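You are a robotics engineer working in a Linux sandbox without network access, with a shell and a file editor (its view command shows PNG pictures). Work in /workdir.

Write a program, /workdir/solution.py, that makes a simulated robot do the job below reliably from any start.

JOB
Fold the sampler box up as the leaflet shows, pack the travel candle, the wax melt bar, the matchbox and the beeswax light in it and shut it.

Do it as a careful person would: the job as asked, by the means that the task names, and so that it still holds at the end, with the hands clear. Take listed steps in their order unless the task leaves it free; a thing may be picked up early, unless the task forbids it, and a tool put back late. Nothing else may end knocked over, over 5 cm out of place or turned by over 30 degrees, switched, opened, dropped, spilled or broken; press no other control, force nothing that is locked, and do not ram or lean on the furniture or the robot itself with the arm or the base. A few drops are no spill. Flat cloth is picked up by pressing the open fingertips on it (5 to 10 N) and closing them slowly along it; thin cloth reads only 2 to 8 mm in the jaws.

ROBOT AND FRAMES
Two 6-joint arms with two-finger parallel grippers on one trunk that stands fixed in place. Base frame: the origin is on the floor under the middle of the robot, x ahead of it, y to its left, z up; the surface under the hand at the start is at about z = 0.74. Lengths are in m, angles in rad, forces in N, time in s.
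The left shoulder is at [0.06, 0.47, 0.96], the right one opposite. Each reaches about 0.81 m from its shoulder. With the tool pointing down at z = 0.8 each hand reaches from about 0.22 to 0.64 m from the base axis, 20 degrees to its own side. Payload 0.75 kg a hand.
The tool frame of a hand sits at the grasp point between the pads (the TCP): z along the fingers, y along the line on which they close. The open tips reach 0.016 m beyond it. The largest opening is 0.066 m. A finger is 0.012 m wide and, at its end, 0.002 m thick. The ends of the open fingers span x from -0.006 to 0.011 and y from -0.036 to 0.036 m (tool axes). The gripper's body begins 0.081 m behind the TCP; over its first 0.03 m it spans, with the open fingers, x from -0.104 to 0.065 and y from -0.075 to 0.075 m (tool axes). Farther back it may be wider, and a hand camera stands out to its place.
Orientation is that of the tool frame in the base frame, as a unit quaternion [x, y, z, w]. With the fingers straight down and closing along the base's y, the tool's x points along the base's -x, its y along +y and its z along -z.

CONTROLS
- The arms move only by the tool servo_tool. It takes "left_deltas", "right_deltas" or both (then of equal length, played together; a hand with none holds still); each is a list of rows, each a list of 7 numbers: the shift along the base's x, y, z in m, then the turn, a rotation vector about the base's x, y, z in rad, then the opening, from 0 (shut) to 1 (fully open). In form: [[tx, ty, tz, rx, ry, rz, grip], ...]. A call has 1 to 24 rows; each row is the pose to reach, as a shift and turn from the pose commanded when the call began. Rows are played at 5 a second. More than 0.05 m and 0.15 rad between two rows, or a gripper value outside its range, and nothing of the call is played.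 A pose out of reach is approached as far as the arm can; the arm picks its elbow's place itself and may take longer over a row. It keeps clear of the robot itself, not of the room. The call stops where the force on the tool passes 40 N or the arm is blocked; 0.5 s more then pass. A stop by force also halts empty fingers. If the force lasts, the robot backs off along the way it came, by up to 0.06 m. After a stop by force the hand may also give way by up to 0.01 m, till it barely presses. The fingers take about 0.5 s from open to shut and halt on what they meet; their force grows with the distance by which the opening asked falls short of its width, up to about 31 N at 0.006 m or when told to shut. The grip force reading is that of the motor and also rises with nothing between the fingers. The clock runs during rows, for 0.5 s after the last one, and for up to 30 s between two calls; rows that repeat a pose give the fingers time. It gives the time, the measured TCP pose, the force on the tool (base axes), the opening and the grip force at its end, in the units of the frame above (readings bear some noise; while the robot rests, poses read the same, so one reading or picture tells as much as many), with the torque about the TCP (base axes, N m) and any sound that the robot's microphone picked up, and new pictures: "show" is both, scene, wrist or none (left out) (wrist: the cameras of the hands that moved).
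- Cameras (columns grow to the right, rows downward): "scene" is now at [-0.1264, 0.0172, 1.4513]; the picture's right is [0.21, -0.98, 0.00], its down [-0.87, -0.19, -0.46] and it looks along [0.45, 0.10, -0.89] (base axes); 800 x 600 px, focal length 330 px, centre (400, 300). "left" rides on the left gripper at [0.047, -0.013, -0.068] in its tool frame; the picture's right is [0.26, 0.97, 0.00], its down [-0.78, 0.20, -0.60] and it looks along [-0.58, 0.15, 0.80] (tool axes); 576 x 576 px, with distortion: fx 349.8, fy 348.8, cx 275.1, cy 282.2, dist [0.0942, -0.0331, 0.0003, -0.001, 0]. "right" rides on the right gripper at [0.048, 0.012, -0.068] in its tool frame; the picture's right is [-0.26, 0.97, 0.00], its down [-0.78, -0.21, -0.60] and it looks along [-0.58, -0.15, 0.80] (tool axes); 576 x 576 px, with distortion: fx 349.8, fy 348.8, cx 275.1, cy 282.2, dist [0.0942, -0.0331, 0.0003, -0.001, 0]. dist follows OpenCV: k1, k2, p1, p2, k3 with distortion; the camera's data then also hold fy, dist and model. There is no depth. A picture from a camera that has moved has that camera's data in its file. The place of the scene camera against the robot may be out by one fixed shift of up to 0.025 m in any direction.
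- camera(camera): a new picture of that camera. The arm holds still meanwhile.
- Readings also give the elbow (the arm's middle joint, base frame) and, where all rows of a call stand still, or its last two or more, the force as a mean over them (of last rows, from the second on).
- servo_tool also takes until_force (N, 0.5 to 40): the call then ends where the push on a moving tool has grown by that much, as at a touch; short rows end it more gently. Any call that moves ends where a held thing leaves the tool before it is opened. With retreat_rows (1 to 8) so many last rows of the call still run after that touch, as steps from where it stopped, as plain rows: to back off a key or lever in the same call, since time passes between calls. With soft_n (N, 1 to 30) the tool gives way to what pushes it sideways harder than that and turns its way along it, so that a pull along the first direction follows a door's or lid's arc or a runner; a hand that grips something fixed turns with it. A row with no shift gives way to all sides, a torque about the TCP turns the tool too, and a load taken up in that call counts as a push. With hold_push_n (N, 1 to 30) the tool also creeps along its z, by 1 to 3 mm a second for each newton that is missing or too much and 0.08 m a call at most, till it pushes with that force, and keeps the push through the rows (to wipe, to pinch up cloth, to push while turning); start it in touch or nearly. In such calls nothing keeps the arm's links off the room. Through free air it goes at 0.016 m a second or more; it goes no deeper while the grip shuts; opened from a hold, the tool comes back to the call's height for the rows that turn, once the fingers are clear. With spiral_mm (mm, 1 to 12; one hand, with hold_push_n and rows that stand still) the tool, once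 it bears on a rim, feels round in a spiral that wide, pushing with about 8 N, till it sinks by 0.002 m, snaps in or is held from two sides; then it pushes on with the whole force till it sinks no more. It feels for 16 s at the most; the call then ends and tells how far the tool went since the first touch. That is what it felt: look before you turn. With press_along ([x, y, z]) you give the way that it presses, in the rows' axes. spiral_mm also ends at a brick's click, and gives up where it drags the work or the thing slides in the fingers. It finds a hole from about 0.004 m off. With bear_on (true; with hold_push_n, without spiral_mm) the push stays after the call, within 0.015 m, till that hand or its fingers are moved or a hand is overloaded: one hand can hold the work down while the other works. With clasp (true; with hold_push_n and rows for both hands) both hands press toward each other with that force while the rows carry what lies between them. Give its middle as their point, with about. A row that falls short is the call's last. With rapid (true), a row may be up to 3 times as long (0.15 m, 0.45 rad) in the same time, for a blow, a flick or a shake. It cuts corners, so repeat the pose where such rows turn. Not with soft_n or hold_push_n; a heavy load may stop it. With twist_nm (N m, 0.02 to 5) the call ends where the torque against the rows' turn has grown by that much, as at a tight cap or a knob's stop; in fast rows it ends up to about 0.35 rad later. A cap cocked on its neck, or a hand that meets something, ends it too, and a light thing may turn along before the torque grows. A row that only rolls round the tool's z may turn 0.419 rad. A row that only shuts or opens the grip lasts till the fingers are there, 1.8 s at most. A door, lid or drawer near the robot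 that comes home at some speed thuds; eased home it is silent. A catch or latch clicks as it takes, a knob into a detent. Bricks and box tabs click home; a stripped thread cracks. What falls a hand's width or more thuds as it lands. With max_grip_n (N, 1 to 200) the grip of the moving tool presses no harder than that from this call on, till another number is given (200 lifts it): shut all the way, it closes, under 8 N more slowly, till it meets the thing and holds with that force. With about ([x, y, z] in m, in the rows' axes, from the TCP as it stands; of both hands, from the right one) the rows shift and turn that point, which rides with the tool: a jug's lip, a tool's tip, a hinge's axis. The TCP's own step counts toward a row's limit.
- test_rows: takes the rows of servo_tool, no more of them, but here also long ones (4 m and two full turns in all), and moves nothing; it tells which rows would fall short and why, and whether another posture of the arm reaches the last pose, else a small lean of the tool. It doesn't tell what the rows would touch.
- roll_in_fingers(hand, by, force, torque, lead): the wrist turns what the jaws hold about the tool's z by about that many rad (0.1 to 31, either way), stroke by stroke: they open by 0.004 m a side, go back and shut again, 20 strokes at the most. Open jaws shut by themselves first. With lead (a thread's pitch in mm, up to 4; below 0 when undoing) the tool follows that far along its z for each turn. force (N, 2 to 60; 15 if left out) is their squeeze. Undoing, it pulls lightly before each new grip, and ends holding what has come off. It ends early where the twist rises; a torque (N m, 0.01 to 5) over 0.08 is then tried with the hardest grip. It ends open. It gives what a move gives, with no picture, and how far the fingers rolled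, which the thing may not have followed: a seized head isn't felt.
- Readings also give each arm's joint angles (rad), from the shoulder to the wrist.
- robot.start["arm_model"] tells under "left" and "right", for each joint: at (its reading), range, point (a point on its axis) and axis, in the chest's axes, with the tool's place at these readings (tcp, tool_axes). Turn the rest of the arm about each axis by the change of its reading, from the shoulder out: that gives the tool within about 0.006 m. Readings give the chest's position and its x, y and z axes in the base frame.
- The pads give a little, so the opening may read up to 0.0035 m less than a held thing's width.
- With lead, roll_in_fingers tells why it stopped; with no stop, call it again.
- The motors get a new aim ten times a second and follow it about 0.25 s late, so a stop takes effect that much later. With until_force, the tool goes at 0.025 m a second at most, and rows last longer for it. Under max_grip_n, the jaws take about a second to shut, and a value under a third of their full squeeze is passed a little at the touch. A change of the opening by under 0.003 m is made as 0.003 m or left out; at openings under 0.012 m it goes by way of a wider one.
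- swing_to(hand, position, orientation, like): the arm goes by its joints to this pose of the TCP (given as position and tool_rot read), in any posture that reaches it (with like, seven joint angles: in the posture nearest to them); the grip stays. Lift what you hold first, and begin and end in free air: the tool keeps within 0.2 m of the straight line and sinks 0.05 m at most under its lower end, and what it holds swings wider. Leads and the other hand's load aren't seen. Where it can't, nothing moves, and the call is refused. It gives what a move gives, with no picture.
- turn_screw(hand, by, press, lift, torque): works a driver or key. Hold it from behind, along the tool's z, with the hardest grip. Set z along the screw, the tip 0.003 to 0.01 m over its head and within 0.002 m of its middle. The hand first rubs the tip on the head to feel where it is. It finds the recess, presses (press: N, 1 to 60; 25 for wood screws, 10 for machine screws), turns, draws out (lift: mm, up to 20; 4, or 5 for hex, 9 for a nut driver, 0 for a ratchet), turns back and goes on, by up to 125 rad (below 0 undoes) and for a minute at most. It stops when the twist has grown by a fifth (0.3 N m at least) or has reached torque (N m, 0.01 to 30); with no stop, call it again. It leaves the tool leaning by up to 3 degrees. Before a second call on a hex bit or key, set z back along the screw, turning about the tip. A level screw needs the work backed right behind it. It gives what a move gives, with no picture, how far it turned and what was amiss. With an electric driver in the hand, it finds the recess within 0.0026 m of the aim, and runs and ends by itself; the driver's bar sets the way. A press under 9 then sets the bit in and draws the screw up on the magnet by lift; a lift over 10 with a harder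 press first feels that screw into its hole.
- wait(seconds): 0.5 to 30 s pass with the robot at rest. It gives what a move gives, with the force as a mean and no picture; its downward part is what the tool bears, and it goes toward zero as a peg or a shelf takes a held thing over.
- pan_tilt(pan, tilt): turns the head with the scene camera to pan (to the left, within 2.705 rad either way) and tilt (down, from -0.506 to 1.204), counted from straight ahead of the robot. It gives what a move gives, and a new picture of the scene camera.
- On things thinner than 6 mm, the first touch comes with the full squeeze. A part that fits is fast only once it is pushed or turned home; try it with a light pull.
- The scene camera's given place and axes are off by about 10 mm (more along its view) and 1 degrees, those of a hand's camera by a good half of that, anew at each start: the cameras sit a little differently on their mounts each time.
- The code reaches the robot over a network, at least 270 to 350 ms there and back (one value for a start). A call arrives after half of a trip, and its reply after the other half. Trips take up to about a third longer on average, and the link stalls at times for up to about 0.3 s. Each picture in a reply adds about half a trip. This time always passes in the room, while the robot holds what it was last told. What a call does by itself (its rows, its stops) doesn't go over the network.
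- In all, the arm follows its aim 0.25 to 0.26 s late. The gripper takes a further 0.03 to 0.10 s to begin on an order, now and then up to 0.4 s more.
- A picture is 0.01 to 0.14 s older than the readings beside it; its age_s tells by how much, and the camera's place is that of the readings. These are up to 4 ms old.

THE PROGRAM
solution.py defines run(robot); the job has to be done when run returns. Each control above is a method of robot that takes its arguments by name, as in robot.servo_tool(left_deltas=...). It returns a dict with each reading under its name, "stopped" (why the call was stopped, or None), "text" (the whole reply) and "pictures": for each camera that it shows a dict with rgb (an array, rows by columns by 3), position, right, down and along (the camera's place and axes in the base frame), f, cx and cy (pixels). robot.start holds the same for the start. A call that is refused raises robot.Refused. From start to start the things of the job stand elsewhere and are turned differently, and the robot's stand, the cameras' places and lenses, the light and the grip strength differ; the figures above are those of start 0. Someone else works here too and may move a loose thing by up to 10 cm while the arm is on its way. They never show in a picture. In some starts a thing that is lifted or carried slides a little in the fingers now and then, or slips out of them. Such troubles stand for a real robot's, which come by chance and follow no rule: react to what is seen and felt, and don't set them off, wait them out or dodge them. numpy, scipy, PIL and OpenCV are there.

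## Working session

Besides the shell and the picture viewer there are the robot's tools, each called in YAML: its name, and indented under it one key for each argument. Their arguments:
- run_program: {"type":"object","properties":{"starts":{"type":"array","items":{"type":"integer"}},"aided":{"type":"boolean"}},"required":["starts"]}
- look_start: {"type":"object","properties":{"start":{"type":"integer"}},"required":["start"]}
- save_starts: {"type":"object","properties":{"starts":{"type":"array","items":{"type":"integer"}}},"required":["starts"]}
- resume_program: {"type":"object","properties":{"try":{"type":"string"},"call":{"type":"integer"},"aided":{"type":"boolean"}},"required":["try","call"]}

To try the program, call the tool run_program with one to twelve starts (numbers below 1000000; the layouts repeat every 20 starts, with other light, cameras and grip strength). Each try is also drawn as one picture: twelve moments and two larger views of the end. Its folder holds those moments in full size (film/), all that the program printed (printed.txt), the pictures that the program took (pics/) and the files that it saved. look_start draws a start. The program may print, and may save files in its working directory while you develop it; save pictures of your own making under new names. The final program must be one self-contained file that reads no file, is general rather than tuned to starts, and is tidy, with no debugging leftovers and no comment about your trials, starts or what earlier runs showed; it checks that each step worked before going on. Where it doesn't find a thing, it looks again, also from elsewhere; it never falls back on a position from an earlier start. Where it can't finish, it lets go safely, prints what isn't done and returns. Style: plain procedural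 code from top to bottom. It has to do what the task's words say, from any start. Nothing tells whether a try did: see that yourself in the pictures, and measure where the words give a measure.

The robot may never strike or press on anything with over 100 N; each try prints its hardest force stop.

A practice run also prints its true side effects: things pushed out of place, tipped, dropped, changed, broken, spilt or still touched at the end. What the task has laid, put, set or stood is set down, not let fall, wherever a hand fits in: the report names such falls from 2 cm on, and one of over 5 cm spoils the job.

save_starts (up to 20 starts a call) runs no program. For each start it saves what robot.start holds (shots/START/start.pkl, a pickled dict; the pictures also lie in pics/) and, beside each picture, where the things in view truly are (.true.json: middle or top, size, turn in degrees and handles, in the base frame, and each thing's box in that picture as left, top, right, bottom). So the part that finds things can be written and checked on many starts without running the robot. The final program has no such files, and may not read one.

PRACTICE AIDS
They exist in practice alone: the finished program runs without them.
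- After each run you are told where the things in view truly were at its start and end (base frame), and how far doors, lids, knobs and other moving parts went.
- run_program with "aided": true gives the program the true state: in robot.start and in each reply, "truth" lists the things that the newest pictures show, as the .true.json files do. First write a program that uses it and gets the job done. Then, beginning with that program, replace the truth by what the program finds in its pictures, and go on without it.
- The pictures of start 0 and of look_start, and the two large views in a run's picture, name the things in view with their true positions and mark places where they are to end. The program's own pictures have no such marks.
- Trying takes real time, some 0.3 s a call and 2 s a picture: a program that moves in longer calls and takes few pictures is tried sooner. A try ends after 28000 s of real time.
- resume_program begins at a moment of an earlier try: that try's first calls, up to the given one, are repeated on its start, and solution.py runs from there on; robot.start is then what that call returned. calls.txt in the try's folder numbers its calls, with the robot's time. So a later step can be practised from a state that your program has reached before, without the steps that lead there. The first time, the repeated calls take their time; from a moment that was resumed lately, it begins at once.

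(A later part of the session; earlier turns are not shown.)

```bash
cd /workdir/dev; sed -n 860,1440p main.py
```

```text
def lean(heading, degrees):
    """Tool orientation with both fingertips level, leaning toward a heading (degrees from x) and the camera on the other side."""
    way = np.array([np.cos(np.radians(heading)), np.sin(np.radians(heading)), 0])
    return tool(polar(way, degrees - 90), -way)


def tip_corners(opening):
    half = opening * OPENING / 2
    return np.array([(x, s * y, 0.016) for x in (-0.002, 0.0079) for y in (half, half + 0.0021) for s in (1, -1)])


def at(point, R, opening=0.0, lead=None):
    """Tool pose with the fingertips over a point of the box frame and their lowest corner at its height.

    With lead, the low corner that lies farthest that way takes the place of the tips' middle."""
    corners = tip_corners(opening) @ R.T
    offset = corners.mean(0) if lead is None else corners[(corners @ (lead - UP)).argmax()].copy()
    offset[2] = corners[:, 2].min()
    origin, axes = box_frame()
    return origin + axes @ (point - offset), axes @ R


def frame(name, angles):
    """A panel's rotation and shift into the base frame once some hinges are turned."""
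    return [part[NAMES.index(name)] for part in fold({**S["angles"], **angles})]


def spot(name, point, angles):
    """Where a point of the flat blank lies in the box frame once some hinges are turned."""
    (origin, axes), (R, t) = box_frame(), frame(name, angles)
    return (R @ point + t - origin) @ axes


def outward(name):
    """The way from a panel's hinge to its free edge in the flat blank."""
    return np.cross(UP, PANELS[name]["axis"])


def polar(out, degrees):
    a = np.radians(degrees)
    return out * np.cos(a) + UP * np.sin(a)


def swing(hand, a, b):
    """Poses on the straight way from a to b, with the wrist rolling the way that its range allows."""
    def upright(z):
        return rot(np.cross(-UP, z) / np.sinc(np.arccos(min(1.0, -z[2])) / np.pi))

    def heading(p, R):
        inward = bearing(p - shoulder(hand)) + np.pi
        return inward + wrap(bearing(upright(R[:, 2]).T @ R[:, 0]) - inward)

    first, last, path = heading(*a), heading(*b), []
    n = 1 + int(max(np.linalg.norm(b[0] - a[0]) / 0.03, np.hypot(last - first, np.linalg.norm(b[1][:, 2] - a[1][:, 2])) / 0.12))
    for k in np.arange(1, n + 1) / n:
        R = upright(unit(a[1][:, 2] + k * (b[1][:, 2] - a[1][:, 2]))) @ rot((first + k * (last - first) - np.pi) * UP) @ DOWN
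        path.append((a[0] + k * (b[0] - a[0]), R))
    return path


def travel(hand, where, opening=None, height=0.11):
    """Go to a pose by way of a height that clears the card."""
    start = goal(hand)
    over_start, over_end = [(np.r_[p[:2], max(p[2], TABLE + height)], R) for p, R in (start, where[:2])]
    rise = between(start, over_start) if over_start[0][2] - start[0][2] > 1e-3 else []
    rest = swing(hand, over_start, over_end) + (between(over_end, where) if over_end[0][2] - where[0][2] > 1e-3 else [])
    drive({hand: rise + [point + (S["grip"][hand] if opening is None else opening,) for point in rest]})


def push(hand, stroke, **options):
    """Play poses, each with the force (box frame) that the hand is to exert there; a holding hand pushes back."""
    axes = box_frame()[1]
    paths = {hand: [pushing(hand, where, axes @ force) for where, force in stroke]}
    for other, (held, down) in S["holding"].items():
        paths[other] = []
        for where, force in stroke:
            back = -0.65 * axes @ (force * [1, 1, 0])
            paths[other].append(pushing(other, held, back - down * UP, np.cross(where[0] - held[0], back) * UP))
    drive(paths, touch=True, **options)


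def watch(hand, point, R, unknown=None, opening=1.0, height=0.11):
    """Look at the box with the fingertips at a point of its frame, and from farther back where it is not seen."""
    before = S["box"]
    for back in (0.0, 0.04, 0.02):
        travel(hand, at(point - back * R[:, 2], R), opening, height)
        if look(hand, unknown):
            break
    else:
        raise Failed("the box is not seen")
    if np.linalg.norm(S["box"][:2] - before[:2]) > 0.03:
        raise Failed("the box has moved")


def hold(hand, point, R, force=14.0, opening=1.0):
    """Press a flat panel on the table with the fingertips."""
    watch(hand, point + 0.08 * UP, R, opening=opening)
    settle(hand, at(point + 0.004 * UP, R, opening))
    push(hand, [(at(point, R, opening), 0 * UP), (at(point, R, opening), -force * UP)])
    S["holding"] = {hand: (at(point, R, opening), force)}


def let_go(way=0.04 * UP):
    """Lift the holding hand off the card and draw it away (box frame)."""
    holding, S["holding"] = S["holding"], {}
    for hand in holding:
        p, R = pose(hand)
        drive({hand: [(p, R), (p + 0.02 * UP, R), (p + box_frame()[1] @ way, R)]})


def withdraw(hand, way):
    """Take the push off a hand and draw it away (box frame)."""
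    p, R = pose(hand)
    push(hand, [((p + box_frame()[1] @ way * share, R), 0 * UP) for share in (0, 0.4, 1)])
    anchor(hand, S["side"][hand])


def pad(point, R, opening, out):
    """Tool pose with the low corner of the outer finger's pad at a point of the box frame."""
    way = np.sign(R[:, 1] @ out) * R[:, 1]
    corner = R @ [0.0079 if R[2, 0] < 0 else -0.002, 0, 0.016] + way * opening * OPENING / 2
    origin, axes = box_frame()
    return origin + axes @ (point - corner), axes @ R, opening


def pry(hand, name, edge, R, end, over=20.0, narrow=0.5, squeeze=6.5, stride=0.005):
    """Crease flat card: press a fingertip against a panel's cut edge and carry the edge up briskly by friction.

    End gives the angles that the hinges are to reach."""
    out, start = outward(name), {hinge: S["angles"].get(hinge, 0.0) for hinge in end}
    height = spot(name, edge, {})[2]

    def tip(share, gap=0.0, above=0.0):
        angles = {hinge: start[hinge] + share * (end[hinge] - start[hinge]) for hinge in end}
        slope = sum(angles.values())
        turned = np.interp(slope, (12, 50), (0, over))
        bite = np.interp(slope, (55, 90), (np.clip(height, 0, 0.008), 0.016))
        point = spot(name, edge, angles) - bite * polar(out, 82 + turned) + gap * out + above * UP
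        where = pad(point, turn(PANELS[name]["axis"], turned) @ R, np.interp(slope, (40, 70), (1, narrow)), out)
        return where, -np.interp(slope, (32, 70), (squeeze, 2)) * out

    down = 6 * UP * (height < 0.008)
    travel(hand, tip(0, 0.007, 0.02)[0][:2], 1, 0.11)
    settle(hand, tip(0, 0.007, 0.004)[0][:2])
    stroke = [(tip(0, 0.007)[0], 0 * UP)]
    stroke += [(tip(0, gap)[0], -share * squeeze * out - down) for gap, share in ((0.007, 0), (0.004, 0.2), (0, 0.6), (0, 1))]
    push(hand, stroke)
    if down.any():
        p, R1 = pose(hand)
        error = (p + tip_corners(1) @ R1.T)[:, 2].min() - TABLE
        S["shift"][hand] = S["shift"][hand] - min(error, 0.004) * (error > -0.0045) * UP
    length = np.linalg.norm(spot(name, edge, end) - spot(name, edge, {}))
    ways = np.r_[0.004, 0.012, np.arange(0.02, length, stride), length]
    push(hand, [(tip(0)[0], -squeeze * out - 0.4 * down)] + [tip(way / length) for way in ways])
    withdraw(hand, 0.05 * UP + 0.015 * out)


def sweep(hand, name, edge, R, end, press=2.0, dwell=6.0):
    """Push a lifted panel over with the shut fingers and keep it there till the crease has set."""
    out, start = outward(name), S["angles"][name]
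    face = 111.5 - np.degrees(np.arctan2(-R[:, 2] @ out, -R[2, 2]))

    def tip(angle, gap=0.0):
        point = spot(name, edge, {name: angle}) - np.interp(angle, (60, 100), (0.016, 0.01)) * polar(out, max(angle, face)) + gap * out
        return at(np.r_[point[:2], max(point[2], 0.002)], R, 0, -out)

    travel(hand, tip(start, 0.012), 0, 0.08)
    settle(hand, tip(start, 0.005), 0.002)
    stroke = [(tip(angle), 1.5 * k * polar(out, angle + 90)) for k, angle in zip(np.linspace(0, 1, 12), np.linspace(start, end, 12))]
    push(hand, stroke + [(tip(end), stroke[-1][1] - k * press * UP) for k in (0.3, 0.6, 1)])
    call("wait", seconds=dwell)
    push(hand, [(tip(end), 0 * UP), (tip(end - 15), 0 * UP)])
    withdraw(hand, 0.06 * polar(out, 55))


def swing_ear(hand, name, end):
    """Take an ear of a raised side between the fingers and turn it inward about its hinge."""
    s, start = name[1], S["angles"].get(name, 0.0)
    along, rest = -1 if name[0] == "front ear" else 1, S["angles"]["side", s]

    def grip(angle, wall=89.0, height=0.0):
        (R, t), (R1, _) = [frame(name, {name: turned, ("side", s): wall}) for turned in (angle, max(angle, -15))]
        return R @ [s * (0.126 + height), along * (EAR_Y + 0.04), CARD / 2] + t, tool(-s * R1[:, 0], along * R1[:, 1])

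    travel(hand, grip(start, rest, 0.035), 0.4, 0.085)
    settle(hand, grip(start, rest, 0.03), 0.0015)
    stroke, start = [grip(start, rest, 0.015), grip(start, rest)], max(start, -15)
    drive({hand: stroke + [grip(start, rest), grip(start, rest) + (0,), grip(start), grip(start)]}, touch=True, max_grip_n=10)
    push(hand, [(grip(angle), 0 * UP) for angle in np.linspace(start, end, 21)])
    call("wait", seconds=3)
    back = 0.6 * end - 2
    push(hand, [(grip(angle), 0 * UP) for angle in np.linspace(end, back, 6)])
    drive({hand: [grip(back) + (0.3,)] * 3 + [grip(back, height=z) for z in (0.025, 0.05)]}, max_grip_n=200)


def way_to(target):
    """The shift and turn from the box's place to another."""
    return np.r_[target[:2] - S["box"][:2], wrap(target[2] - S["box"][2])]


def shares(change):
    return np.linspace(0, 1, 3 + int(np.abs(change * [1, 1, 0.2]).max() / 0.012))[1:]


def drag(contacts, target):
    """Slide the blank to a place on the table under the fingertips of both hands, given as point, orientation and force."""
    held = {}
    for hand, (point, R, force) in contacts.items():
        watch(hand, point + 0.09 * UP, R)
        settle(hand, at(point + 0.004 * UP, R, 1), 0.002)
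        held[hand] = at(point, R, 1)
        push(hand, [(held[hand], -share * force * UP) for share in (0, 1, 1)])
    first, start, sent = np.array([pose(hand)[0] for hand in HANDS]), S["box"], np.zeros(3)

    def moved(p, R, change):
        middle, turned = start * [1, 1, 0], rot(change[2] * UP)
        return middle + change * [1, 1, 0] + turned @ (p - middle), turned @ R

    for _ in range(3):
        change = way_to(target)
        drive({hand: [pushing(hand, moved(*held[hand], sent + share * change), -contacts[hand][2] * UP) for share in shares(change)]
               for hand in HANDS}, touch=True)
        sent, now = sent + change, np.array([pose(hand)[0] for hand in HANDS])
        yaw = wrap(bearing(now[1] - now[0]) - bearing(first[1] - first[0]))
        S["box"] = np.r_[now.mean(0)[:2] - rot(yaw * UP)[:2, :2] @ (first.mean(0)[:2] - start[:2]), start[2] + yaw]
        if np.abs(way_to(target) * [1, 1, 0.2]).max() < 0.004:
            break
    drive({hand: [(p + z * UP, R) for z in (0, 0.03, 0.06)] for hand, (p, R) in zip(HANDS, map(pose, HANDS))})


def raise_front(hand):
    """Push the lifted strip upright with the shut fingers and fold its end over the ears; the tips stay on one spot of it."""
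    front, bent = angle_of("front"), angle_of("top") + angle_of("inner")

    def behind(front, bent, reach=0.03, gap=0.002):
        top = min(0.84 * bent, 90)
        point = spot("inner", np.array([0, -0.1376 - reach, -gap]), {"front": front, "top": top, "inner": bent - top})
        return pad(np.r_[point[:2], max(point[2], 0.012)], slant(0, np.interp(front + bent, (90, 180), (50, 15)), S["near"] * X), 0, -Y)

    travel(hand, behind(front, bent, 0.055, 0.032)[:2], 0)
    settle(hand, behind(front, bent, 0.04, 0.026)[:2], 0.002)
    stroke = [(behind(front, bent, 0.03, 0.018), 0 * UP)]
    for share in np.linspace(0, 1, 8):
        angles = front + share * (86 - front), bent + min(8, 40 * share)
        stroke.append((behind(*angles, gap=max(0.002, 0.01 - 0.03 * share)), polar(-Y, sum(angles) + 90)))
    for angle in np.linspace(bent + 8, 130, 11)[1:]:
        stroke.append((behind(np.interp(angle, (70, 100), (85, 87)), angle), 0.5 * Y - np.interp(angle, (30, 80, 130), (1, 4, 3)) * UP))
    push(hand, stroke)
    call("wait", seconds=3)
    withdraw(hand, mm(0, -20, 60))
    S["angles"].update(front=52.0, top=50.0, inner=24.0)


def roll(hand, helper):
    """Hold the front wall up with one finger and bring the inner wall down against the ears with the other.

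    Where the tabs do not click under the pinching fingers, the other hand helps."""
    start, n = S["angles"]["front"], S["near"]

    def behind(front, gap=0.0):
        return pad(spot("front", np.array([-0.022 * n, 0.012 - WALL_TOP, -gap]), {"front": front}), slant(0, 50, n * X), 1, -Y)

    def astride(lean_by, y, z):
        angle = np.radians(lean_by)
        width = (y + 0.083) / np.cos(angle) if lean_by >= 0 else (y + 0.083) * np.cos(angle) + (z - 0.051) * np.sin(angle)
        return pad(np.array([-0.022 * n, y, z]), slant(0, lean_by, n * X), max(0, width / OPENING), Y)

    def go(keys, force, **options):
        push(hand, [(astride(lean_by, y / 1000, z / 1000), force) for lean_by, y, z in keys], **options)

    travel(hand, behind(start, 0.015)[:2], 1)
    settle(hand, behind(start, 0.008)[:2], 0.002)
    push(hand, [(behind(front), k * Y) for k, front in zip(np.linspace(0, 1, 7), np.linspace(start, 87, 7))])
    go([(43, -46, 74), (36, -45, 65), (28, -44, 59), (20, -43, 53)], 0.5 * Y - UP)
    go([(12, -43, 47), (5, -44, 41)], 0.5 * Y - 2 * UP)
    go([(0, -46, 36), (-3, -49, 31)], 0.5 * Y - 3 * UP)
    let_go(mm(0, 60, 90))
    go([(-4, -51, 27), (-5, -54, 23), (-6, -57, 20), (-6, -60, 17)], -2 * UP)
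    go([(-6, -64, 16), (-6, -68, 15)], -0.5 * UP)
    go([(-6, -72, 15), (-5, -80, 15)] + [(-5, -83, 15)] * 6, 0 * UP)
    go([(-2, -83, 13), (2, -83, 11), (2, -83, 11)], -6 * UP)
    go([(2, -83, 11)] * 5, -8 * UP, max_grip_n=5)
    if not S["clicks"]:
        ease_tabs(hand, helper)
    p, R = pose(hand)
    push(hand, [((p, R, opening), 0 * UP) for opening in (0.2, 0.3, 0.5, 0.75, 1, 1)], max_grip_n=200)
    withdraw(hand, 0.08 * UP)
    S["angles"].update(LOCKED)


def ease_tabs(hand, helper):
    """Bear on the pinched wall with the other hand, and open and shut the fingers so that the tabs slide over their slots."""
    (p, R), (origin, axes), n = pose(hand), box_frame(), S["near"]
    S["box"] = S["box"] + axes[:, 1] * ((p - origin) @ axes[:, 1] + EAR_Y)
    S["angles"].update(LOCKED, top=65.0, inner=115.0)
    ridge, inward, p = mm(68 * n, -77, 52), slant(-28 * n, -8, Y), np.r_[p[:2], TABLE + 0.031]

    def bear(*forces):
        push(helper, [(at(ridge, inward), -force * UP) for force in forces])

    travel(helper, at(mm(100 * n, 40, 70), lean(90, -40)), 0, 0.08)
    travel(helper, at(mm(85 * n, -30, 85), inward), 0, 0.08)
    look(helper)
    travel(helper, at(ridge + 0.018 * UP, inward), 0, 0.085)
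    settle(helper, at(ridge + 0.008 * UP, inward))
    for force in (4, 6, 2, 4):
        bear(0, 1, 1)
        push(hand, [((p + 0.004 * axes[:, 1], R, 0.3), 0 * UP)] * 5, max_grip_n=200)
        bear(4, 8, 13, 13, 13, 13, 13, 6, 0, 0, force, force)
        if S["clicks"]:
            break
        push(hand, [((p, R, 0), 0 * UP)] * 10, max_grip_n=7)
        bear(7, 10, 13, 13, 13, 13, 13)
    withdraw(helper, 0.03 * UP)
    travel(helper, at(mm(100 * n, 40, 70), slant(-28 * n, -20, Y)), 0, 0.08)


def seat(hand):
    """Press the rolled wall down so that its tabs are fully home."""
    ridge, R = mm(0, -76, 52), slant(0, 0, -Y)
    travel(hand, at(ridge + 0.018 * UP, R), 0)
    settle(hand, at(ridge + 0.008 * UP, R))
    push(hand, [(at(ridge, R), -share * 12 * UP) for share in (0, 0.3, 0.6, 1, 1, 1, 1, 1)])
    withdraw(hand, 0.03 * UP)


def fork(name, point, angles, camera_side, back=0.0):
    """Tool pose with a point of a panel between the pads and the fingers pointing at its hinge."""
    (R, t), out = frame(name, angles), outward(name)
    return R @ (point + back * out + CARD / 2 * UP) + t, tool(-R @ out, box_frame()[1] @ camera_side)


def clamp(hand, name, point, camera_side, tilt=0.0, force=0.0):
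    """Grip a standing wall from above, leaning along it, and bear down on it."""
    p, R = fork(name, point, {}, camera_side)
    R = turn(R[:, 1], tilt) @ R
    travel(hand, (p + 0.045 * UP, R), 0.5)
    settle(hand, (p + 0.036 * UP, R), 0.0015)
    drive({hand: [(p + z * UP, R) for z in (0.02, 0.01, 0)]})
    shut_fingers(hand, 22)
    if force:
        push(hand, [((p, R), -share * force * UP) for share in (0, 0.5, 1)])
        S["holding"] = {hand: ((p, R), force)}


def unclamp(hand):
    S["holding"] = {}
    p, R = pose(hand)
    drive({hand: [(p, R)] + [(p, R, 0.45)] * 3 + [(p + z * R[:, 2] / R[2, 2], R) for z in (0.02, 0.045)]}, max_grip_n=200)


def carry(hand, name, point, camera_side, target):
    """Grip a standing wall from above and slide the box to a place on the table."""
    clamp(hand, name, point, camera_side)
    start, change, path = S["box"], way_to(target), []
    for share in shares(change):
        S["box"] = start + share * change
        path.append(fork(name, point, {}, camera_side))
    drive({hand: path})
    unclamp(hand)


def lift_lid(hand, end=66.0):
    """Take the lid by its flap and bend the back wall up, pulling so that the lid stays straight."""
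    start, flap = S["angles"].get("back", 0.0), S["angles"]["flap"]

    def grip(angle, back=0.0):
        angles = {"back": angle, "flap": flap}
        return fork("flap", np.array([0, 0.308, 0]), angles, S["near"] * X, back)

    travel(hand, grip(start, 0.04), 0.5)
    settle(hand, grip(start, 0.034), 0.0015)
    drive({hand: [grip(start, 0.02), grip(start, 0.01), grip(start)]})
    shut_fingers(hand, 15)
    push(hand, [(grip(angle), min(2.5, angle / 2) * polar(Y, angle)) for angle in np.linspace(start, end, 14)])
    call("wait", seconds=3)
    rest = 0.5 * end
    push(hand, [(grip(angle), 0 * UP) for angle in np.linspace(end, rest, 6)])
    drive({hand: [grip(rest) + (0.5,)] * 3 + [grip(rest, 0.025), grip(rest, 0.05)]}, max_grip_n=200)


def lid_tip(angle, gap=0.0):
    """Pose of the shut fingers behind the lid's end, for the sum of the back wall's and the lid's angles."""
    angles = {"back": min(angle, 89.0), "lid": max(angle - 89.0, 0.0)}
    R = slant(0, np.interp(angle, (70, 160), (-55, -38)), Y)
    face = 110.0 - np.degrees(np.arctan2(-R[1, 2], -R[2, 2]))
    point = spot("lid", np.array([0, FLAP_Y, 0]), angles) - np.interp(angle, (120, 170), (0.035, 0.045)) * polar(Y, max(angle, face)) + gap * Y
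    return at(point, R, 0, -Y)


# ---------------------------------------------------------------- the things to pack

# Where each thing goes: how far from the box's middle away from the robot and to its left.
SLOTS = {"wax melt bar": (0.031, -0.031), "matchbox": (-0.042, 0.033), "travel candle": (-0.042, -0.024), "beeswax light": (0.040, 0.029)}
GRASP_Z, CARRY_Z = 0.021, 0.081


def side_of(hand):
    return 1 if hand == "left" else -1


def hand_for(name):
    return "left" if S["items"][name][1] > 0.03 else "right"


def park(*hands, height=0.146):
    for hand in hands:
        k = side_of(hand)
        travel(hand, (np.array([0.41, 0.27 * k, TABLE + height]), slant(0, -10 * k, Y * k)), 1, height - 0.036)


def make_way(*hands):
    """Park those of some hands that are over the middle of the table."""
    park(*[hand for hand in hands if goal(hand)[0][1] * side_of(hand) < 0.25])


def step_aside():
    """Raise both hands out of the scene camera's way."""
    paths = {}
    for hand in HANDS:
        p, R = goal(hand)
        above = (np.r_[p[:2], max(p[2], TABLE + 0.13)], R)
        paths[hand] = between((p, R), above) + swing(hand, above, (np.array([0.33, 0.44 * side_of(hand), TABLE + 0.27]), DOWN))
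    drive(paths)


def survey(view, names):
    """Find things on the table, first in a view of the scene camera and then with the head turned to either side."""
    missing = list(names)
    for pan in (None, -0.45, 0.45, 0.0):
        if pan is not None:
            call("pan_tilt", pan=pan, tilt=HEAD_TILT)
            view = scene_view()
        for name in list(missing):
            place = find_item(view, name, np.r_[MAP_CENTRE, 0], 0.62)
            if place is not None:
                S["items"][name] = place
                missing.remove(name)
        if pan is None and not missing:
            return
    if missing:
        raise Failed(f"the {missing[0]} is not seen")


def grasps(hand, name, place):
    """Ways to take a thing, the handiest first: tool orientation, width, and the turn that it is off by."""
    centre, options = np.r_[place[:2], TABLE + GRASP_Z], []
    others = [(S["items"][other][:2], ITEMS[other]["radius"]) for other in S["items"] if other != name]
    inward, pivot = unit(np.r_[shoulder(hand)[:2] - place[:2], 0]), S["arm"][hand]["point"][1]
    for (angle, width), skew, flip in product(ITEMS[name]["grips"], (0, 12, -12, 24, -24), (0, 180)):
        if skew and width > 0.045:
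            continue
        level = turn(UP, np.degrees(place[2]) + angle + skew + flip - 90) @ DOWN
        tips = [centre[:2] + s * (width / 2 + 0.012) * level[:2, 1] for s in (1, -1)]
        cost = abs(skew) / 6 + 0.4 * (1 - level[:, 0] @ inward) + 3 * (width > ITEMS[name]["grips"][0][1])
        cost += 6 * sum(np.linalg.norm(tip - other) < radius + 0.006 for tip in tips for other, radius in others)
        for tilt, sideways in product((0, 12, -12, 24, -24, 35, -35), (0, 10, -10)):
            R = level @ turn(Y, tilt) @ turn(X, sideways)
            if np.linalg.norm(centre - 0.2 * R[:, 2] - pivot) < 0.59:
                body = centre + np.array([[-0.14, 0, -0.12], [0, 0.09, -0.09], [0, -0.09, -0.09], [0.075, 0, -0.09]]) @ R.T
                crowded = ((body[:, 0] > 0.58) & (on_map(S["room"], body) < 0.01)).sum()
                options.append((cost + abs(tilt) / 8 + abs(sideways) / 2 + 5 * crowded, R, width, skew))
    return [option[1:] for option in sorted(options, key=lambda option: option[0])]


def choose_grasp(hand, name, place):
    """The handiest grasp that the arm reaches without straightening its wrist."""
    start, centre = goal(hand), np.r_[place[:2], TABLE + GRASP_Z]
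    for grasp in grasps(hand, name, place)[:25]:
        above = (centre - 0.1 * grasp[0][:, 2], grasp[0])
        try:
            steps = plan(hand, swing(hand, start, above) + between(above, (centre, grasp[0])))
        except Failed:
            continue
        if min(abs(step[1][4]) for step in steps[-5:]) > 0.2:
            return grasp
    raise Failed(f"the {name} is out of reach")


def spy(hand, name, reach):
    """Look for a thing near where it was with a hand's camera; tells how far off it is, or None."""
    last = S["items"][name]
    place = find_item(hand_view(hand), name, last, reach)
    if place is None:
        return None
    place[2] = last[2] + wrap(place[2] - last[2], np.radians(ITEMS[name]["period"])) * (ITEMS[name]["period"] > 1)
    S["items"][name] = place
    return np.linalg.norm((place - last) * [1, 1, 0.03])


def holds(hand, width):
    return abs(S["reply"][hand + "_width"] + 0.0015 - width) < 0.006


def pick(hand, name):
    """Close in on a thing by sight and grip it."""
    height = 0.1
    for _ in range(6):
        R, width, skew = choose_grasp(hand, name, S["items"][name])
        centre = np.r_[S["items"][name][:2], TABLE + GRASP_Z]
        if height > 0.05:
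            travel(hand, (centre - height * R[:, 2], R), 1)
        else:
            drive({hand: swing(hand, goal(hand), (centre - height * R[:, 2], R))})
        off = spy(hand, name, 0.14 if height > 0.05 else 0.03)
        if off is None and height > 0.05:
            raise Failed(f"the {name} is not where it was")
        if off is not None and height < 0.05 and off < 0.012:
            break
        height = 0.1 if off is None or off > 0.04 else 0.04
    else:
        raise Failed(f"the {name} is not seen clearly")
    centre = np.r_[S["items"][name][:2], TABLE + GRASP_Z + 0.012 * abs(R[2, 1])]
    settle(hand, (centre - 0.036 * R[:, 2], R), 0.002)
    opening = min(1.0, (width + (0.012 if skew else 0.022)) / OPENING)
    drive({hand: [(centre - back * R[:, 2], R, opening) for back in (0.036, 0.024, 0.012, 0, 0)]})
    shut_fingers(hand, 14)
    if not holds(hand, width):
        raise Failed(f"the {name} is not gripped")
    S["load"] = dict(hand=hand, name=name, R=R, width=width)


def release(hand, wider):
    """Open the fingers a little where they are and lift them clear."""
    (p, R), opening = pose(hand), min(1.0, (S["reply"][hand + "_width"] + wider) / OPENING)
    drive({hand: [(p, R, opening)] * 3 + [(p + z * UP, R) for z in (0.015, 0.035, 0.06) if p[2] < TABLE + 0.2]}, max_grip_n=200)


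def check_load():
    if not holds(S["load"]["hand"], S["load"]["width"]):
        name, S["load"] = S["load"]["name"], None
        raise Failed(f"the {name} has slipped from the fingers")


def set_down(p, R):
    """Lower the held thing till it stands, and let go of it."""
    hand, name = S["load"]["hand"], S["load"]["name"]
    drive({hand: between(goal(hand), (p + 0.012 * UP, R), 0.02)}, touch=True)
    drive({hand: [(p + z * UP, R) for z in (0.012, 0.006, 0.001, -0.004, -0.004)]}, touch=True)
    check_load()
    if pose(hand)[0][2] > p[2] + 0.009:
        raise Failed(f"something is in the {name}'s way")
    S["load"], S["items"][name] = None, np.r_[p[:2], S["items"][name][2]]
    release(hand, 0.0105)


def free_spot(hand, name, nearest, farthest):
    """The next place where a thing is in nothing's way, within some distances from a hand's shoulder."""
    spots = np.array(list(product(np.arange(0.28, 0.62, 0.01), side_of(hand) * np.arange(0.1, 0.66, 0.01))))
    gaps = [on_map(S["room"], spots) + 0.01, on_map(S["busy"], spots) - 0.005]
    gaps += [np.linalg.norm(spots - place[:2], axis=1) - ITEMS[other]["radius"] - 0.005 for other, place in S["items"].items() if other != name]
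    tight = np.maximum(0.025 + ITEMS[name]["radius"] - np.array(gaps), 0).sum(0)
    reach = np.linalg.norm(spots - shoulder(hand)[:2], axis=1)
    awkward = np.abs(reach - np.clip(reach, nearest, farthest))
    return spots[(np.linalg.norm(spots - S["items"][name][:2], axis=1) + 30 * (tight + awkward)).argmin()]


def put_aside():
    """Stand the held thing on a free spot, turned so that it is easy to take again."""
    hand, name, R = S["load"]["hand"], S["load"]["name"], S["load"]["R"]
    leaning = R[2, 2] > -0.995
    p = np.r_[free_spot(hand, name, *((0.55, 0.575) if leaning else (0.28, 0.55))), TABLE + GRASP_Z + 0.012 * abs(R[2, 1])]
    away, facing = p - shoulder(hand), R[:, 2] if leaning else -R[:, 0]
    change = bearing(away) - bearing(facing)
    R = rot(change * UP) @ R
    S["items"][name][2] += change
    height = CARRY_Z if S["angles"] else 0.055
    travel(hand, (np.r_[p[:2], TABLE + height], R), None, height)
    set_down(p, R)


def slot(name, height):
    """The tool's pose over a thing's place in the box."""
    origin, axes = box_frame()
    return origin + axes @ [-S["near"] * SLOTS[name][0], -S["near"] * SLOTS[name][1], height], axes @ slant(0, 0, S["near"] * X)


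def is_packed(name):
    origin, axes = box_frame()
```

```bash
cd /workdir/dev; sed -n 1440,1860p main.py
```

```text
    origin, axes = box_frame()
    return np.all(np.abs((S["items"][name][:2] - origin[:2]) @ axes[:2, :2]) < (0.073, 0.063))


# ---------------------------------------------------------------- the job

HEAD_TILT, TRIES, AJAR = 1.0, 4, 156.0
# Where the box stands for each part of the work: ahead of the robot, and toward the hand at its front wall.
SIDES_AT, FRONT_AT, WINGS_AT, PACKING_AT = (0.407, 0.086), (0.412, -0.025), (0.405, 0.135), (0.39, 0.0)


def roles():
    """The hand at the front wall, the hand at the lid, and the way along the box's x toward the robot."""
    return HANDS[S["near"] < 0], HANDS[S["near"] > 0], S["near"]


def station(place):
    return np.array([place[0], place[1] * S["near"], np.pi * (S["near"] > 0)])


def angle_of(name):
    return S["angles"].get(name, 0.0)


def scene_box():
    """A view of the scene camera with the hands out of its way, and the box's place in it."""
    step_aside()
    for _ in range(2):
        view = scene_view()
        place, score = find_box(view, S["box"], 0.15, 40) if S["angles"] else find_box(view, np.array([0.43, 0, 0]), 0.3, 180)
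        if score > 0.4:
            return view, place
    raise Failed("the box is not seen")


def find_blank():
    """Find the flat blank, and set both arms and the scene camera right by it."""
    S["scene"] = np.zeros(6)
    call("pan_tilt", pan=0.0, tilt=HEAD_TILT)
    S["box"] = first = scene_box()[1]
    S["near"] = 1 if np.cos(first[2]) < 0 else -1
    sights = []
    for hand, way in zip(roles(), (-1, 1)):
        k = side_of(hand)
        p, R = at(np.array([0, way * 0.195, 0.145]), slant(0, 0, way * Y))
        away = (p - shoulder(hand)) * [1, 1, 0]
        tour = [(p - unit(away) * max(np.linalg.norm(away) - 0.54, 0), R)]
        tour += [(mm(x, k * y, 140) + TABLE * UP, slant(toward_x, k * toward_y, camera_side)) for x, y, toward_x, toward_y, camera_side in (
            (390, 130, 0, 0, -X), (430, 140, 0, -45, -X), (440, 40, 0, -30, -k * Y), (420, 80, 0, 20, -X), (350, 60, 25, 15, -X))]
        for where in tour:
            travel(hand, where, 1)
            if look(hand, first=True):
                (origin, axes), (p, R) = box_frame(), pose(hand)
                sights.append((hand, joints(hand), (p - origin) @ axes, axes.T @ R))
                calibrate(sights)
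        if sum(sight[0] == hand for sight in sights) < 3:
            raise Failed(f"the {hand} camera does not show the blank")
        park(hand)
    view, second = scene_box()
    if np.abs((second - first) * [1, 1, 0.2]).max() > 0.012:
        raise Failed("the blank has moved")
    S["scene"] = fit_box(view, {}, {}, np.r_[0, 0, 0, S["box"][:2] - second[:2], 0], (0.01, 0.01, 0.07, 0.02, 0.02, 0.015), (8, 6, 4, 3, 2, 2))[0]
    view = corrected(view, S["scene"])
    survey(view, ITEMS)
    S["room"] = map_room(view)
    change = way_to(station(SIDES_AT))
    S["busy"] = clearance(footprint(box_parts(), [S["box"] + share * change for share in shares(change)] + [station(FRONT_AT)]))


def clear_away(name):
    """Move a thing aside where it lies in the way of the folding."""
    if on_map(S["busy"], S["items"][name]) < ITEMS[name]["radius"] + 0.012:
        hand = hand_for(name)
        pick(hand, name)
        put_aside()
        if spy(hand, name, 0.05) is None:
            raise Failed(f"the {name} is not where it was put")


def bring(place):
    """Slide the box to where the next step is within reach of both hands."""
    (f, b, n), target = roles(), station(place)
    start, sent, weights = S["box"], None, np.array([1, 1, 0.2])
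    for near_enough in (0.009, 0.009, 0.009, 0.012, 0.015, 0.02):
        if S["locked"]:
            hand, point, R = f, mm(75 * n, -70, 135), slant(0, 0, n * X)
        elif angle_of(("side", n)) > 75:
            hand, point, R = b, mm(50 * n, 90, 115), slant(0, -5, Y)
        else:
            hand, point, R = f, mm(0, -120, 90), slant(0, 10, -Y)
        make_way(b if hand == f else f)
        watch(hand, point, R)
        if np.abs(way_to(target) * weights).max() < near_enough:
            return
        if S["locked"]:
            carry(f, "front", mm(0, -112, 0), n * X, target)
        elif angle_of(("side", n)) > 75:
            carry(b, ("side", n), mm(124 * n, 40, 0), Y, target)
        else:
            followed = 1.0 if sent is None else np.clip(-way_to(start) * weights @ sent / (sent @ sent), 0.6, 1.0)
            start, sent = S["box"], way_to(target) / followed * weights
            drag({b: (mm(0, 200, 2.8), slant(0, -10, Y), 7), f: (mm(0, -120, 2.8), R, 10)}, start + sent / weights)
    raise Failed("the box does not slide to its place")


def crease(hand, name, edge, R, view, end=80.0, over=20.0):
    """Pry a flat panel up till it stays high enough for a finger to get behind it."""
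    for _ in range(7):
        watch(hand, *view, unknown={name: (0, 110)})
        if angle_of(name) >= 28:
            return
        pry(hand, name, edge, R, {name: end}, over, 0.5, 8.5 if angle_of(name) < 4 else 6.5)
    raise Failed(f"the panel {name} does not lift")


def bend(hand, name, edge, R, view, wanted, end, press, ear=None):
    """Bend a creased panel over, farther and harder each time, till it springs back no more than to the wanted angle."""
    for more in (0, 4, 8):
        if angle_of(name) < wanted:
            sweep(hand, name, edge, R, end + more, press * (1 + more / 16), 4)
            watch(hand, *view, unknown={name: (20, 120), **({ear: (-45, 0)} if ear else {})})
    if angle_of(name) < wanted - 4:
        raise Failed(f"the panel {name} does not stay up")


def raise_sides():
    f, b, n = roles()
    near, near_edge, near_R = ("side", n), mm(136 * n, 25, 0), slant(-8 * n, -18, Y)
    far, far_edge, far_R = ("side", -n), mm(-136 * n, -15, 0), slant(8 * n, 25, -Y)
    near_view, far_view = (mm(105 * n, 100, 80), near_R), (mm(-105 * n, -90, 80), far_R)
    bring(SIDES_AT)
    if angle_of(far) < 28:
        park(f)
        hold(b, mm(30 * n, 35, 2.8), lean(90 + 10 * n, -28), 13)
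        crease(f, far, far_edge, far_R, far_view)
        park(f)
        let_go()
    if angle_of(near) < 78:
        park(b)
        hold(f, mm(-45 * n, -12, 2.8), lean(270, -33), 12)
        crease(b, near, near_edge, near_R, near_view)
        bend(b, near, near_edge, near_R, near_view, 82, 143, 14, ("back ear", n))
        S["angles"]["front ear", n] = angle_of(("back ear", n))
        park(b)
        let_go()
    park(f)
    hold(b, mm(30 * n, 35, 2.8), lean(90 + 10 * n, -28), 10)
    crease(f, far, far_edge, far_R, far_view)
    bend(f, far, far_edge, slant(0, 25, -Y), far_view, 82, 143, 11, ("front ear", -n))
    S["angles"]["back ear", -n] = angle_of(("front ear", -n))
    park(f)
    let_go()
    park(b)


def fold_ears(end):
    f, b, n = roles()
    hand, holder, way = (f, b, -1) if end == "front" else (b, f, 1)
    ears = [(end + " ear", s) for s in (n, -n)]
    view = mm(0, 135 * way, 115), slant(0, 0, way * Y)
    bring(SIDES_AT if end == "front" else FRONT_AT)
    park(hand)
    hold(holder, mm(0, 190 if end == "front" else -160, 2.8), lean(90 * way, 20), 10)
    watch(hand, *view, unknown={ear: (-50, 110) for ear in ears})
    for ear in ears:
        for angle in (152, 158, 162):
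            if angle_of(ear) < 79:
                swing_ear(hand, ear, angle)
                watch(hand, *view, unknown={ear: (0, 110)})
        if angle_of(ear) < 74:
            raise Failed(f"the {end} ears do not stay in")
    park(hand)
    let_go()
    park(holder)


def see_front():
    """Look at the strip of the front wall from above the box's near side."""
    f, b, n = roles()
    point = np.array([0.088 * n, spot("inner", mm(0, -185.8, 0), {})[1] / 2 - 0.04, 0.115])
    watch(f, point, slant(-15 * n, 0, n * X), unknown=dict.fromkeys(("front", "top", "inner"), (0, 72)), height=0.13)


def roll_front():
    f, b, n = roles()
    if angle_of("front") > 80:
        return
    bring(FRONT_AT)
    park(f)
    hold(b, mm(0, 35, 2.8), lean(90, -34), 13, 0)
    for _ in range(8):
        see_front()
        if angle_of("front") > 38 and angle_of("top") + angle_of("inner") > 58:
            roll(f, b)
            park(b)
            return
        if angle_of("front") > 15:
            raise_front(f)
        else:
            edge, R = mm(0, -185.8, 0), slant(0, 8, n * X)
            pry(f, "inner", edge, R, dict(front=60, top=16, inner=10), 0, 1, 6.5 if spot("inner", edge, {})[2] < 0.005 else 5.5, 0.012)
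    raise Failed("the front wall does not come up")


def lock_front():
    """Roll the front wall and press its tabs into their slots till they click."""
    f, b, n = roles()
    roll_front()
    for _ in range(3):
        S["locked"] = S["clicks"] > 0
        if S["locked"]:
            watch(f, mm(75 * n, -70, 135), slant(0, 0, n * X))
        else:
            see_front()
        if angle_of("front") < 80:
            raise Failed("the front wall has sprung open")
        seat(f)
        if S["clicks"]:
            S["locked"] = True
            S["angles"].update(LOCKED)
            return
        clamp(f, "front", mm(0, -103, 0), n * X)
        unclamp(f)
    raise Failed("the inner wall's tabs have not clicked home")


def fold_wings():
    f, b, n = roles()
    bring(WINGS_AT)
    if angle_of(("wing", n)) < 88:
        park(f)
        hold(b, mm(-45 * n, 235, 2.8), lean(90, -30), 14)
        edge, R = mm(123.3 * n, 205, 0), slant(-8 * n, 20, -Y)
        view = mm(95 * n, 130, 90), R
        crease(f, ("wing", n), edge, R, view)
        bend(f, ("wing", n), edge, R, view, 88, 156, 1)
        park(f)
        let_go()
    park(b)
    hold(f, mm(30 * n, 195, 2.8), lean(270, -32), 15, 0.6)
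    edge, view = mm(-10 * n, 324.9, 0), (mm(-20 * n, 370, 80), slant(0, -25, Y))
    crease(b, "flap", edge, slant(0, -10, n * X), view, 70, 0)
    bend(b, "flap", edge, slant(0, -30, n * X), view, 58, 112, 0)
    edge, R = mm(-123.3 * n, 235, 0), slant(8 * n, -25, Y)
    view = mm(-95 * n, 310, 80), R
    crease(b, ("wing", -n), edge, R, view)
    bend(b, ("wing", -n), edge, slant(0, -28, Y), view, 88, 150, 1)
    park(b)
    let_go()
    park(f)


def pack(name):
    if is_packed(name):
        return
    hand = hand_for(name)
    bring(PACKING_AT)
    make_way(*HANDS)
    for _ in range(3):
        pick(hand, name)
        if S["load"]["R"][2, 2] < -0.995 and S["load"]["width"] == ITEMS[name]["grips"][0][1]:
            break
        put_aside()
    else:
        raise Failed(f"the {name} cannot be taken upright")
    watch(hand, mm(20 * S["near"], 0, 100), slant(0, 0, S["near"] * X), opening=None, height=CARRY_Z)
    check_load()
    settle(hand, slot(name, CARRY_Z), 0.002)
    set_down(*slot(name, CARD + GRASP_Z))
    if spy(hand, name, 0.04) is None or not is_packed(name):
        raise Failed(f"the {name} is not seen in the box")


def raise_lid():
    f, b, n = roles()
    view = mm(115 * n, 220, 175), slant(-15 * n, -10, n * X)
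    if angle_of("back") < 10:
        bring(PACKING_AT)
    for _ in range(3):
        park(f)
        watch(b, *view, unknown={"back": (0, 90), "lid": (0, 90 if angle_of("lid") > 30 else 60)}, height=0.19)
        if spot("lid", mm(0, 283.5, 0), {})[2] > 0.035:
            return
        watch(f, mm(60 * n, -20, 120), slant(0, 20, Y))
        clamp(f, ("side", n), mm(128 * n, 30, 0), Y, 30, 10)
        watch(b, mm(30 * n, 300, 120), slant(-15 * n, -10, n * X), unknown={"flap": (30, 110)})
        lift_lid(b)
        unclamp(f)
    raise Failed("the lid does not come up")


def lower_lid():
    """Swing the lid over the box till its wings are inside, and keep it there."""
    f, b, n = roles()
    start = angle_of("back") + 0.75 * angle_of("lid")
    watch(f, mm(60 * n, -80, 120), slant(0, 20, Y))
    clamp(f, ("side", n), mm(128 * n, -45, 0), Y, 40, 10)
    travel(b, lid_tip(start, 0.06), 0, 0.19)
    settle(b, lid_tip(start, 0.01), 0.003)
    push(b, [(lid_tip(angle), polar(Y, angle + 90)) for angle in np.linspace(start, 128, 22)])
    unclamp(f)
    park(f)
    push(b, [(lid_tip(angle), polar(Y, angle + 90)) for angle in np.linspace(128, AJAR, 8)])
    S["angles"].update({"back": 89.5, "lid": AJAR - 92, ("back ear", 1): 89.5, ("back ear", -1): 89.5})


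def corner_grip(total, flap, gap=0.0, width=0.033):
    """Pose with one fingertip on the flap and the other on the lid, for the sum of the back wall's and the lid's angles."""
    low = spot("flap", np.array([0, FLAP_Y + 0.023, 0]), {"lid": total - angle_of("back"), "flap": flap})
    lean_by = np.degrees(np.arcsin(0.023 * np.sin(np.radians(flap)) / width)) + total - 180
    return pad(low + gap * unit([0, -1, 2.5]), slant(0, max(lean_by, 10), S["near"] * X), width / OPENING, -Y)


def tuck_flap():
    """Take the lid over by its front corner, back the box with the other hand, and bring the flap down behind the front wall."""
    f, b, n = roles()
    watch(f, mm(80 * n, -100, 140), slant(-15 * n, 20, n * X), unknown={"lid": (55, 80), "flap": (0, 110)}, height=0.14)
    total, flap = angle_of("back") + angle_of("lid"), angle_of("flap")
    travel(f, corner_grip(total, flap, 0.035)[:2], 0.5, 0.14)
    settle(f, corner_grip(total, flap, 0.012)[:2], 0.002)
    push(f, [(corner_grip(angle, flap, gap), 0 * UP) for angle, gap in ((total, 0.006), (total, 0), (AJAR + 2, 0), (AJAR + 2, 0))])
    withdraw(b, mm(0, 50, 40))
    R = lean(-90, 35)
    travel(b, at(mm(0, 105, 40), R, 0.6), 0.6, 0.12)
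    settle(b, at(mm(0, 92, 40), R, 0.6), 0.002)
    push(b, [(at(mm(0, y, 40), R, 0.6), 0 * UP) for y in (88, 85, 83, 83)])
    S["angles"]["lid"] = AJAR + 2 - angle_of("back")
    if not look(f):
        raise Failed("the box is not seen")
    keys = np.array([(AJAR + 2, flap), (AJAR + 2, 92), (161, 110), (169, 108)])
    steps = np.vstack([np.linspace(one, two, 4, endpoint=False) for one, two in zip(keys, keys[1:])] + [keys[-1:]] * 2)
    push(f, [(corner_grip(*step), min(k / 6, 0.8) * Y) for k, step in enumerate(steps)])


def press_lid():
    f, b, n = roles()

    def on_lid(total, lean_by=12, opening=1.0):
        return pad(spot("lid", np.array([0, FLAP_Y - 0.032, 0]), {"lid": total - angle_of("back")}), slant(0, lean_by, n * X), opening, Y)

    push(f, [(on_lid(169, lean_by, opening), 0 * UP) for lean_by, opening in ((24, 0.55), (19, 0.65), (15, 0.75), (12, 0.87), (12, 1))])
    push(f, [(on_lid(total), -force * UP) for total, force in ((171, 1), (174, 1), (177, 2), (180, 2), (181, 3), (181, 4), (181, 4))])
    call("wait", seconds=5)
    withdraw(f, 0.06 * UP)
    withdraw(b, mm(0, 40, 40))
    S["angles"].update(back=90.0, lid=90.0, flap=90.0)
    watch(f, mm(80 * n, -100, 120), slant(-15 * n, 20, n * X), unknown={"lid": (60, 95)}, height=0.13)
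    if angle_of("back") + angle_of("lid") < 176:
        raise Failed("the lid stays ajar")


def shut_lid():
    raise_lid()
    lower_lid()
    tuck_flap()
    press_lid()


def guess_lid():
    """Tell roughly from the scene camera how far a lid that was let go has sprung back."""
    step_aside()
    view = scene_view()

    def match(angles):
        S["angles"].update(back=angles[0], lid=angles[1])
        return find_box(view, S["box"], 0.1, 12)[1]

    match(max(((0, 0), (35, 0), (52, 15), (52, 45), (70, 55), (88, 65), (90, 88)), key=match))


def recover():
    """Put down what is held, take both hands off the box and find everything again."""
    S["holding"] = {}
    if S["load"] and holds(S["load"]["hand"], S["load"]["width"]):
        drive({S["load"]["hand"]: [pose(S["load"]["hand"])]})
        put_aside()
    S["load"] = None
    for hand in HANDS:
        release(hand, 0.014)
    if "back" in S["angles"]:
        guess_lid()
    if "room" in S:
        view, S["box"] = scene_box()
        survey(view, [name for name in ITEMS if name not in S["items"] or not is_packed(name)])


def attempt(robot, step, *arguments):
    """Do a step, starting it afresh where it fails; tells whether it got done."""
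    for tries in range(TRIES):
        try:
            if tries:
                recover()
            step(*arguments)
            return True
        except (Failed, robot.Refused) as trouble:
            print(f"{step.__name__.replace('_', ' ')}: {trouble}")
    return False


STEPS = [("finding the blank and the things", find_blank),
         *[(f"moving the {name} out of the way", clear_away, name) for name in SLOTS],
         ("raising the sides", raise_sides),
         ("folding in the front ears", fold_ears, "front"),
         ("folding in the back ears", fold_ears, "back"),
         ("rolling the front wall", lock_front),
         ("folding the lid's wings and flap", fold_wings),
         *[(f"packing the {name}", pack, name) for name in SLOTS],
         ("shutting the lid", shut_lid)]


def run(robot):
    begin(robot)
    for index, (_, *step) in enumerate(STEPS):
        if not attempt(robot, *step):
            attempt(robot, recover)
            print("Not done:", ", ".join(entry[0] for entry in STEPS[index:]))
            return
    attempt(robot, step_aside)
    print("The box is folded, packed and shut.")
```

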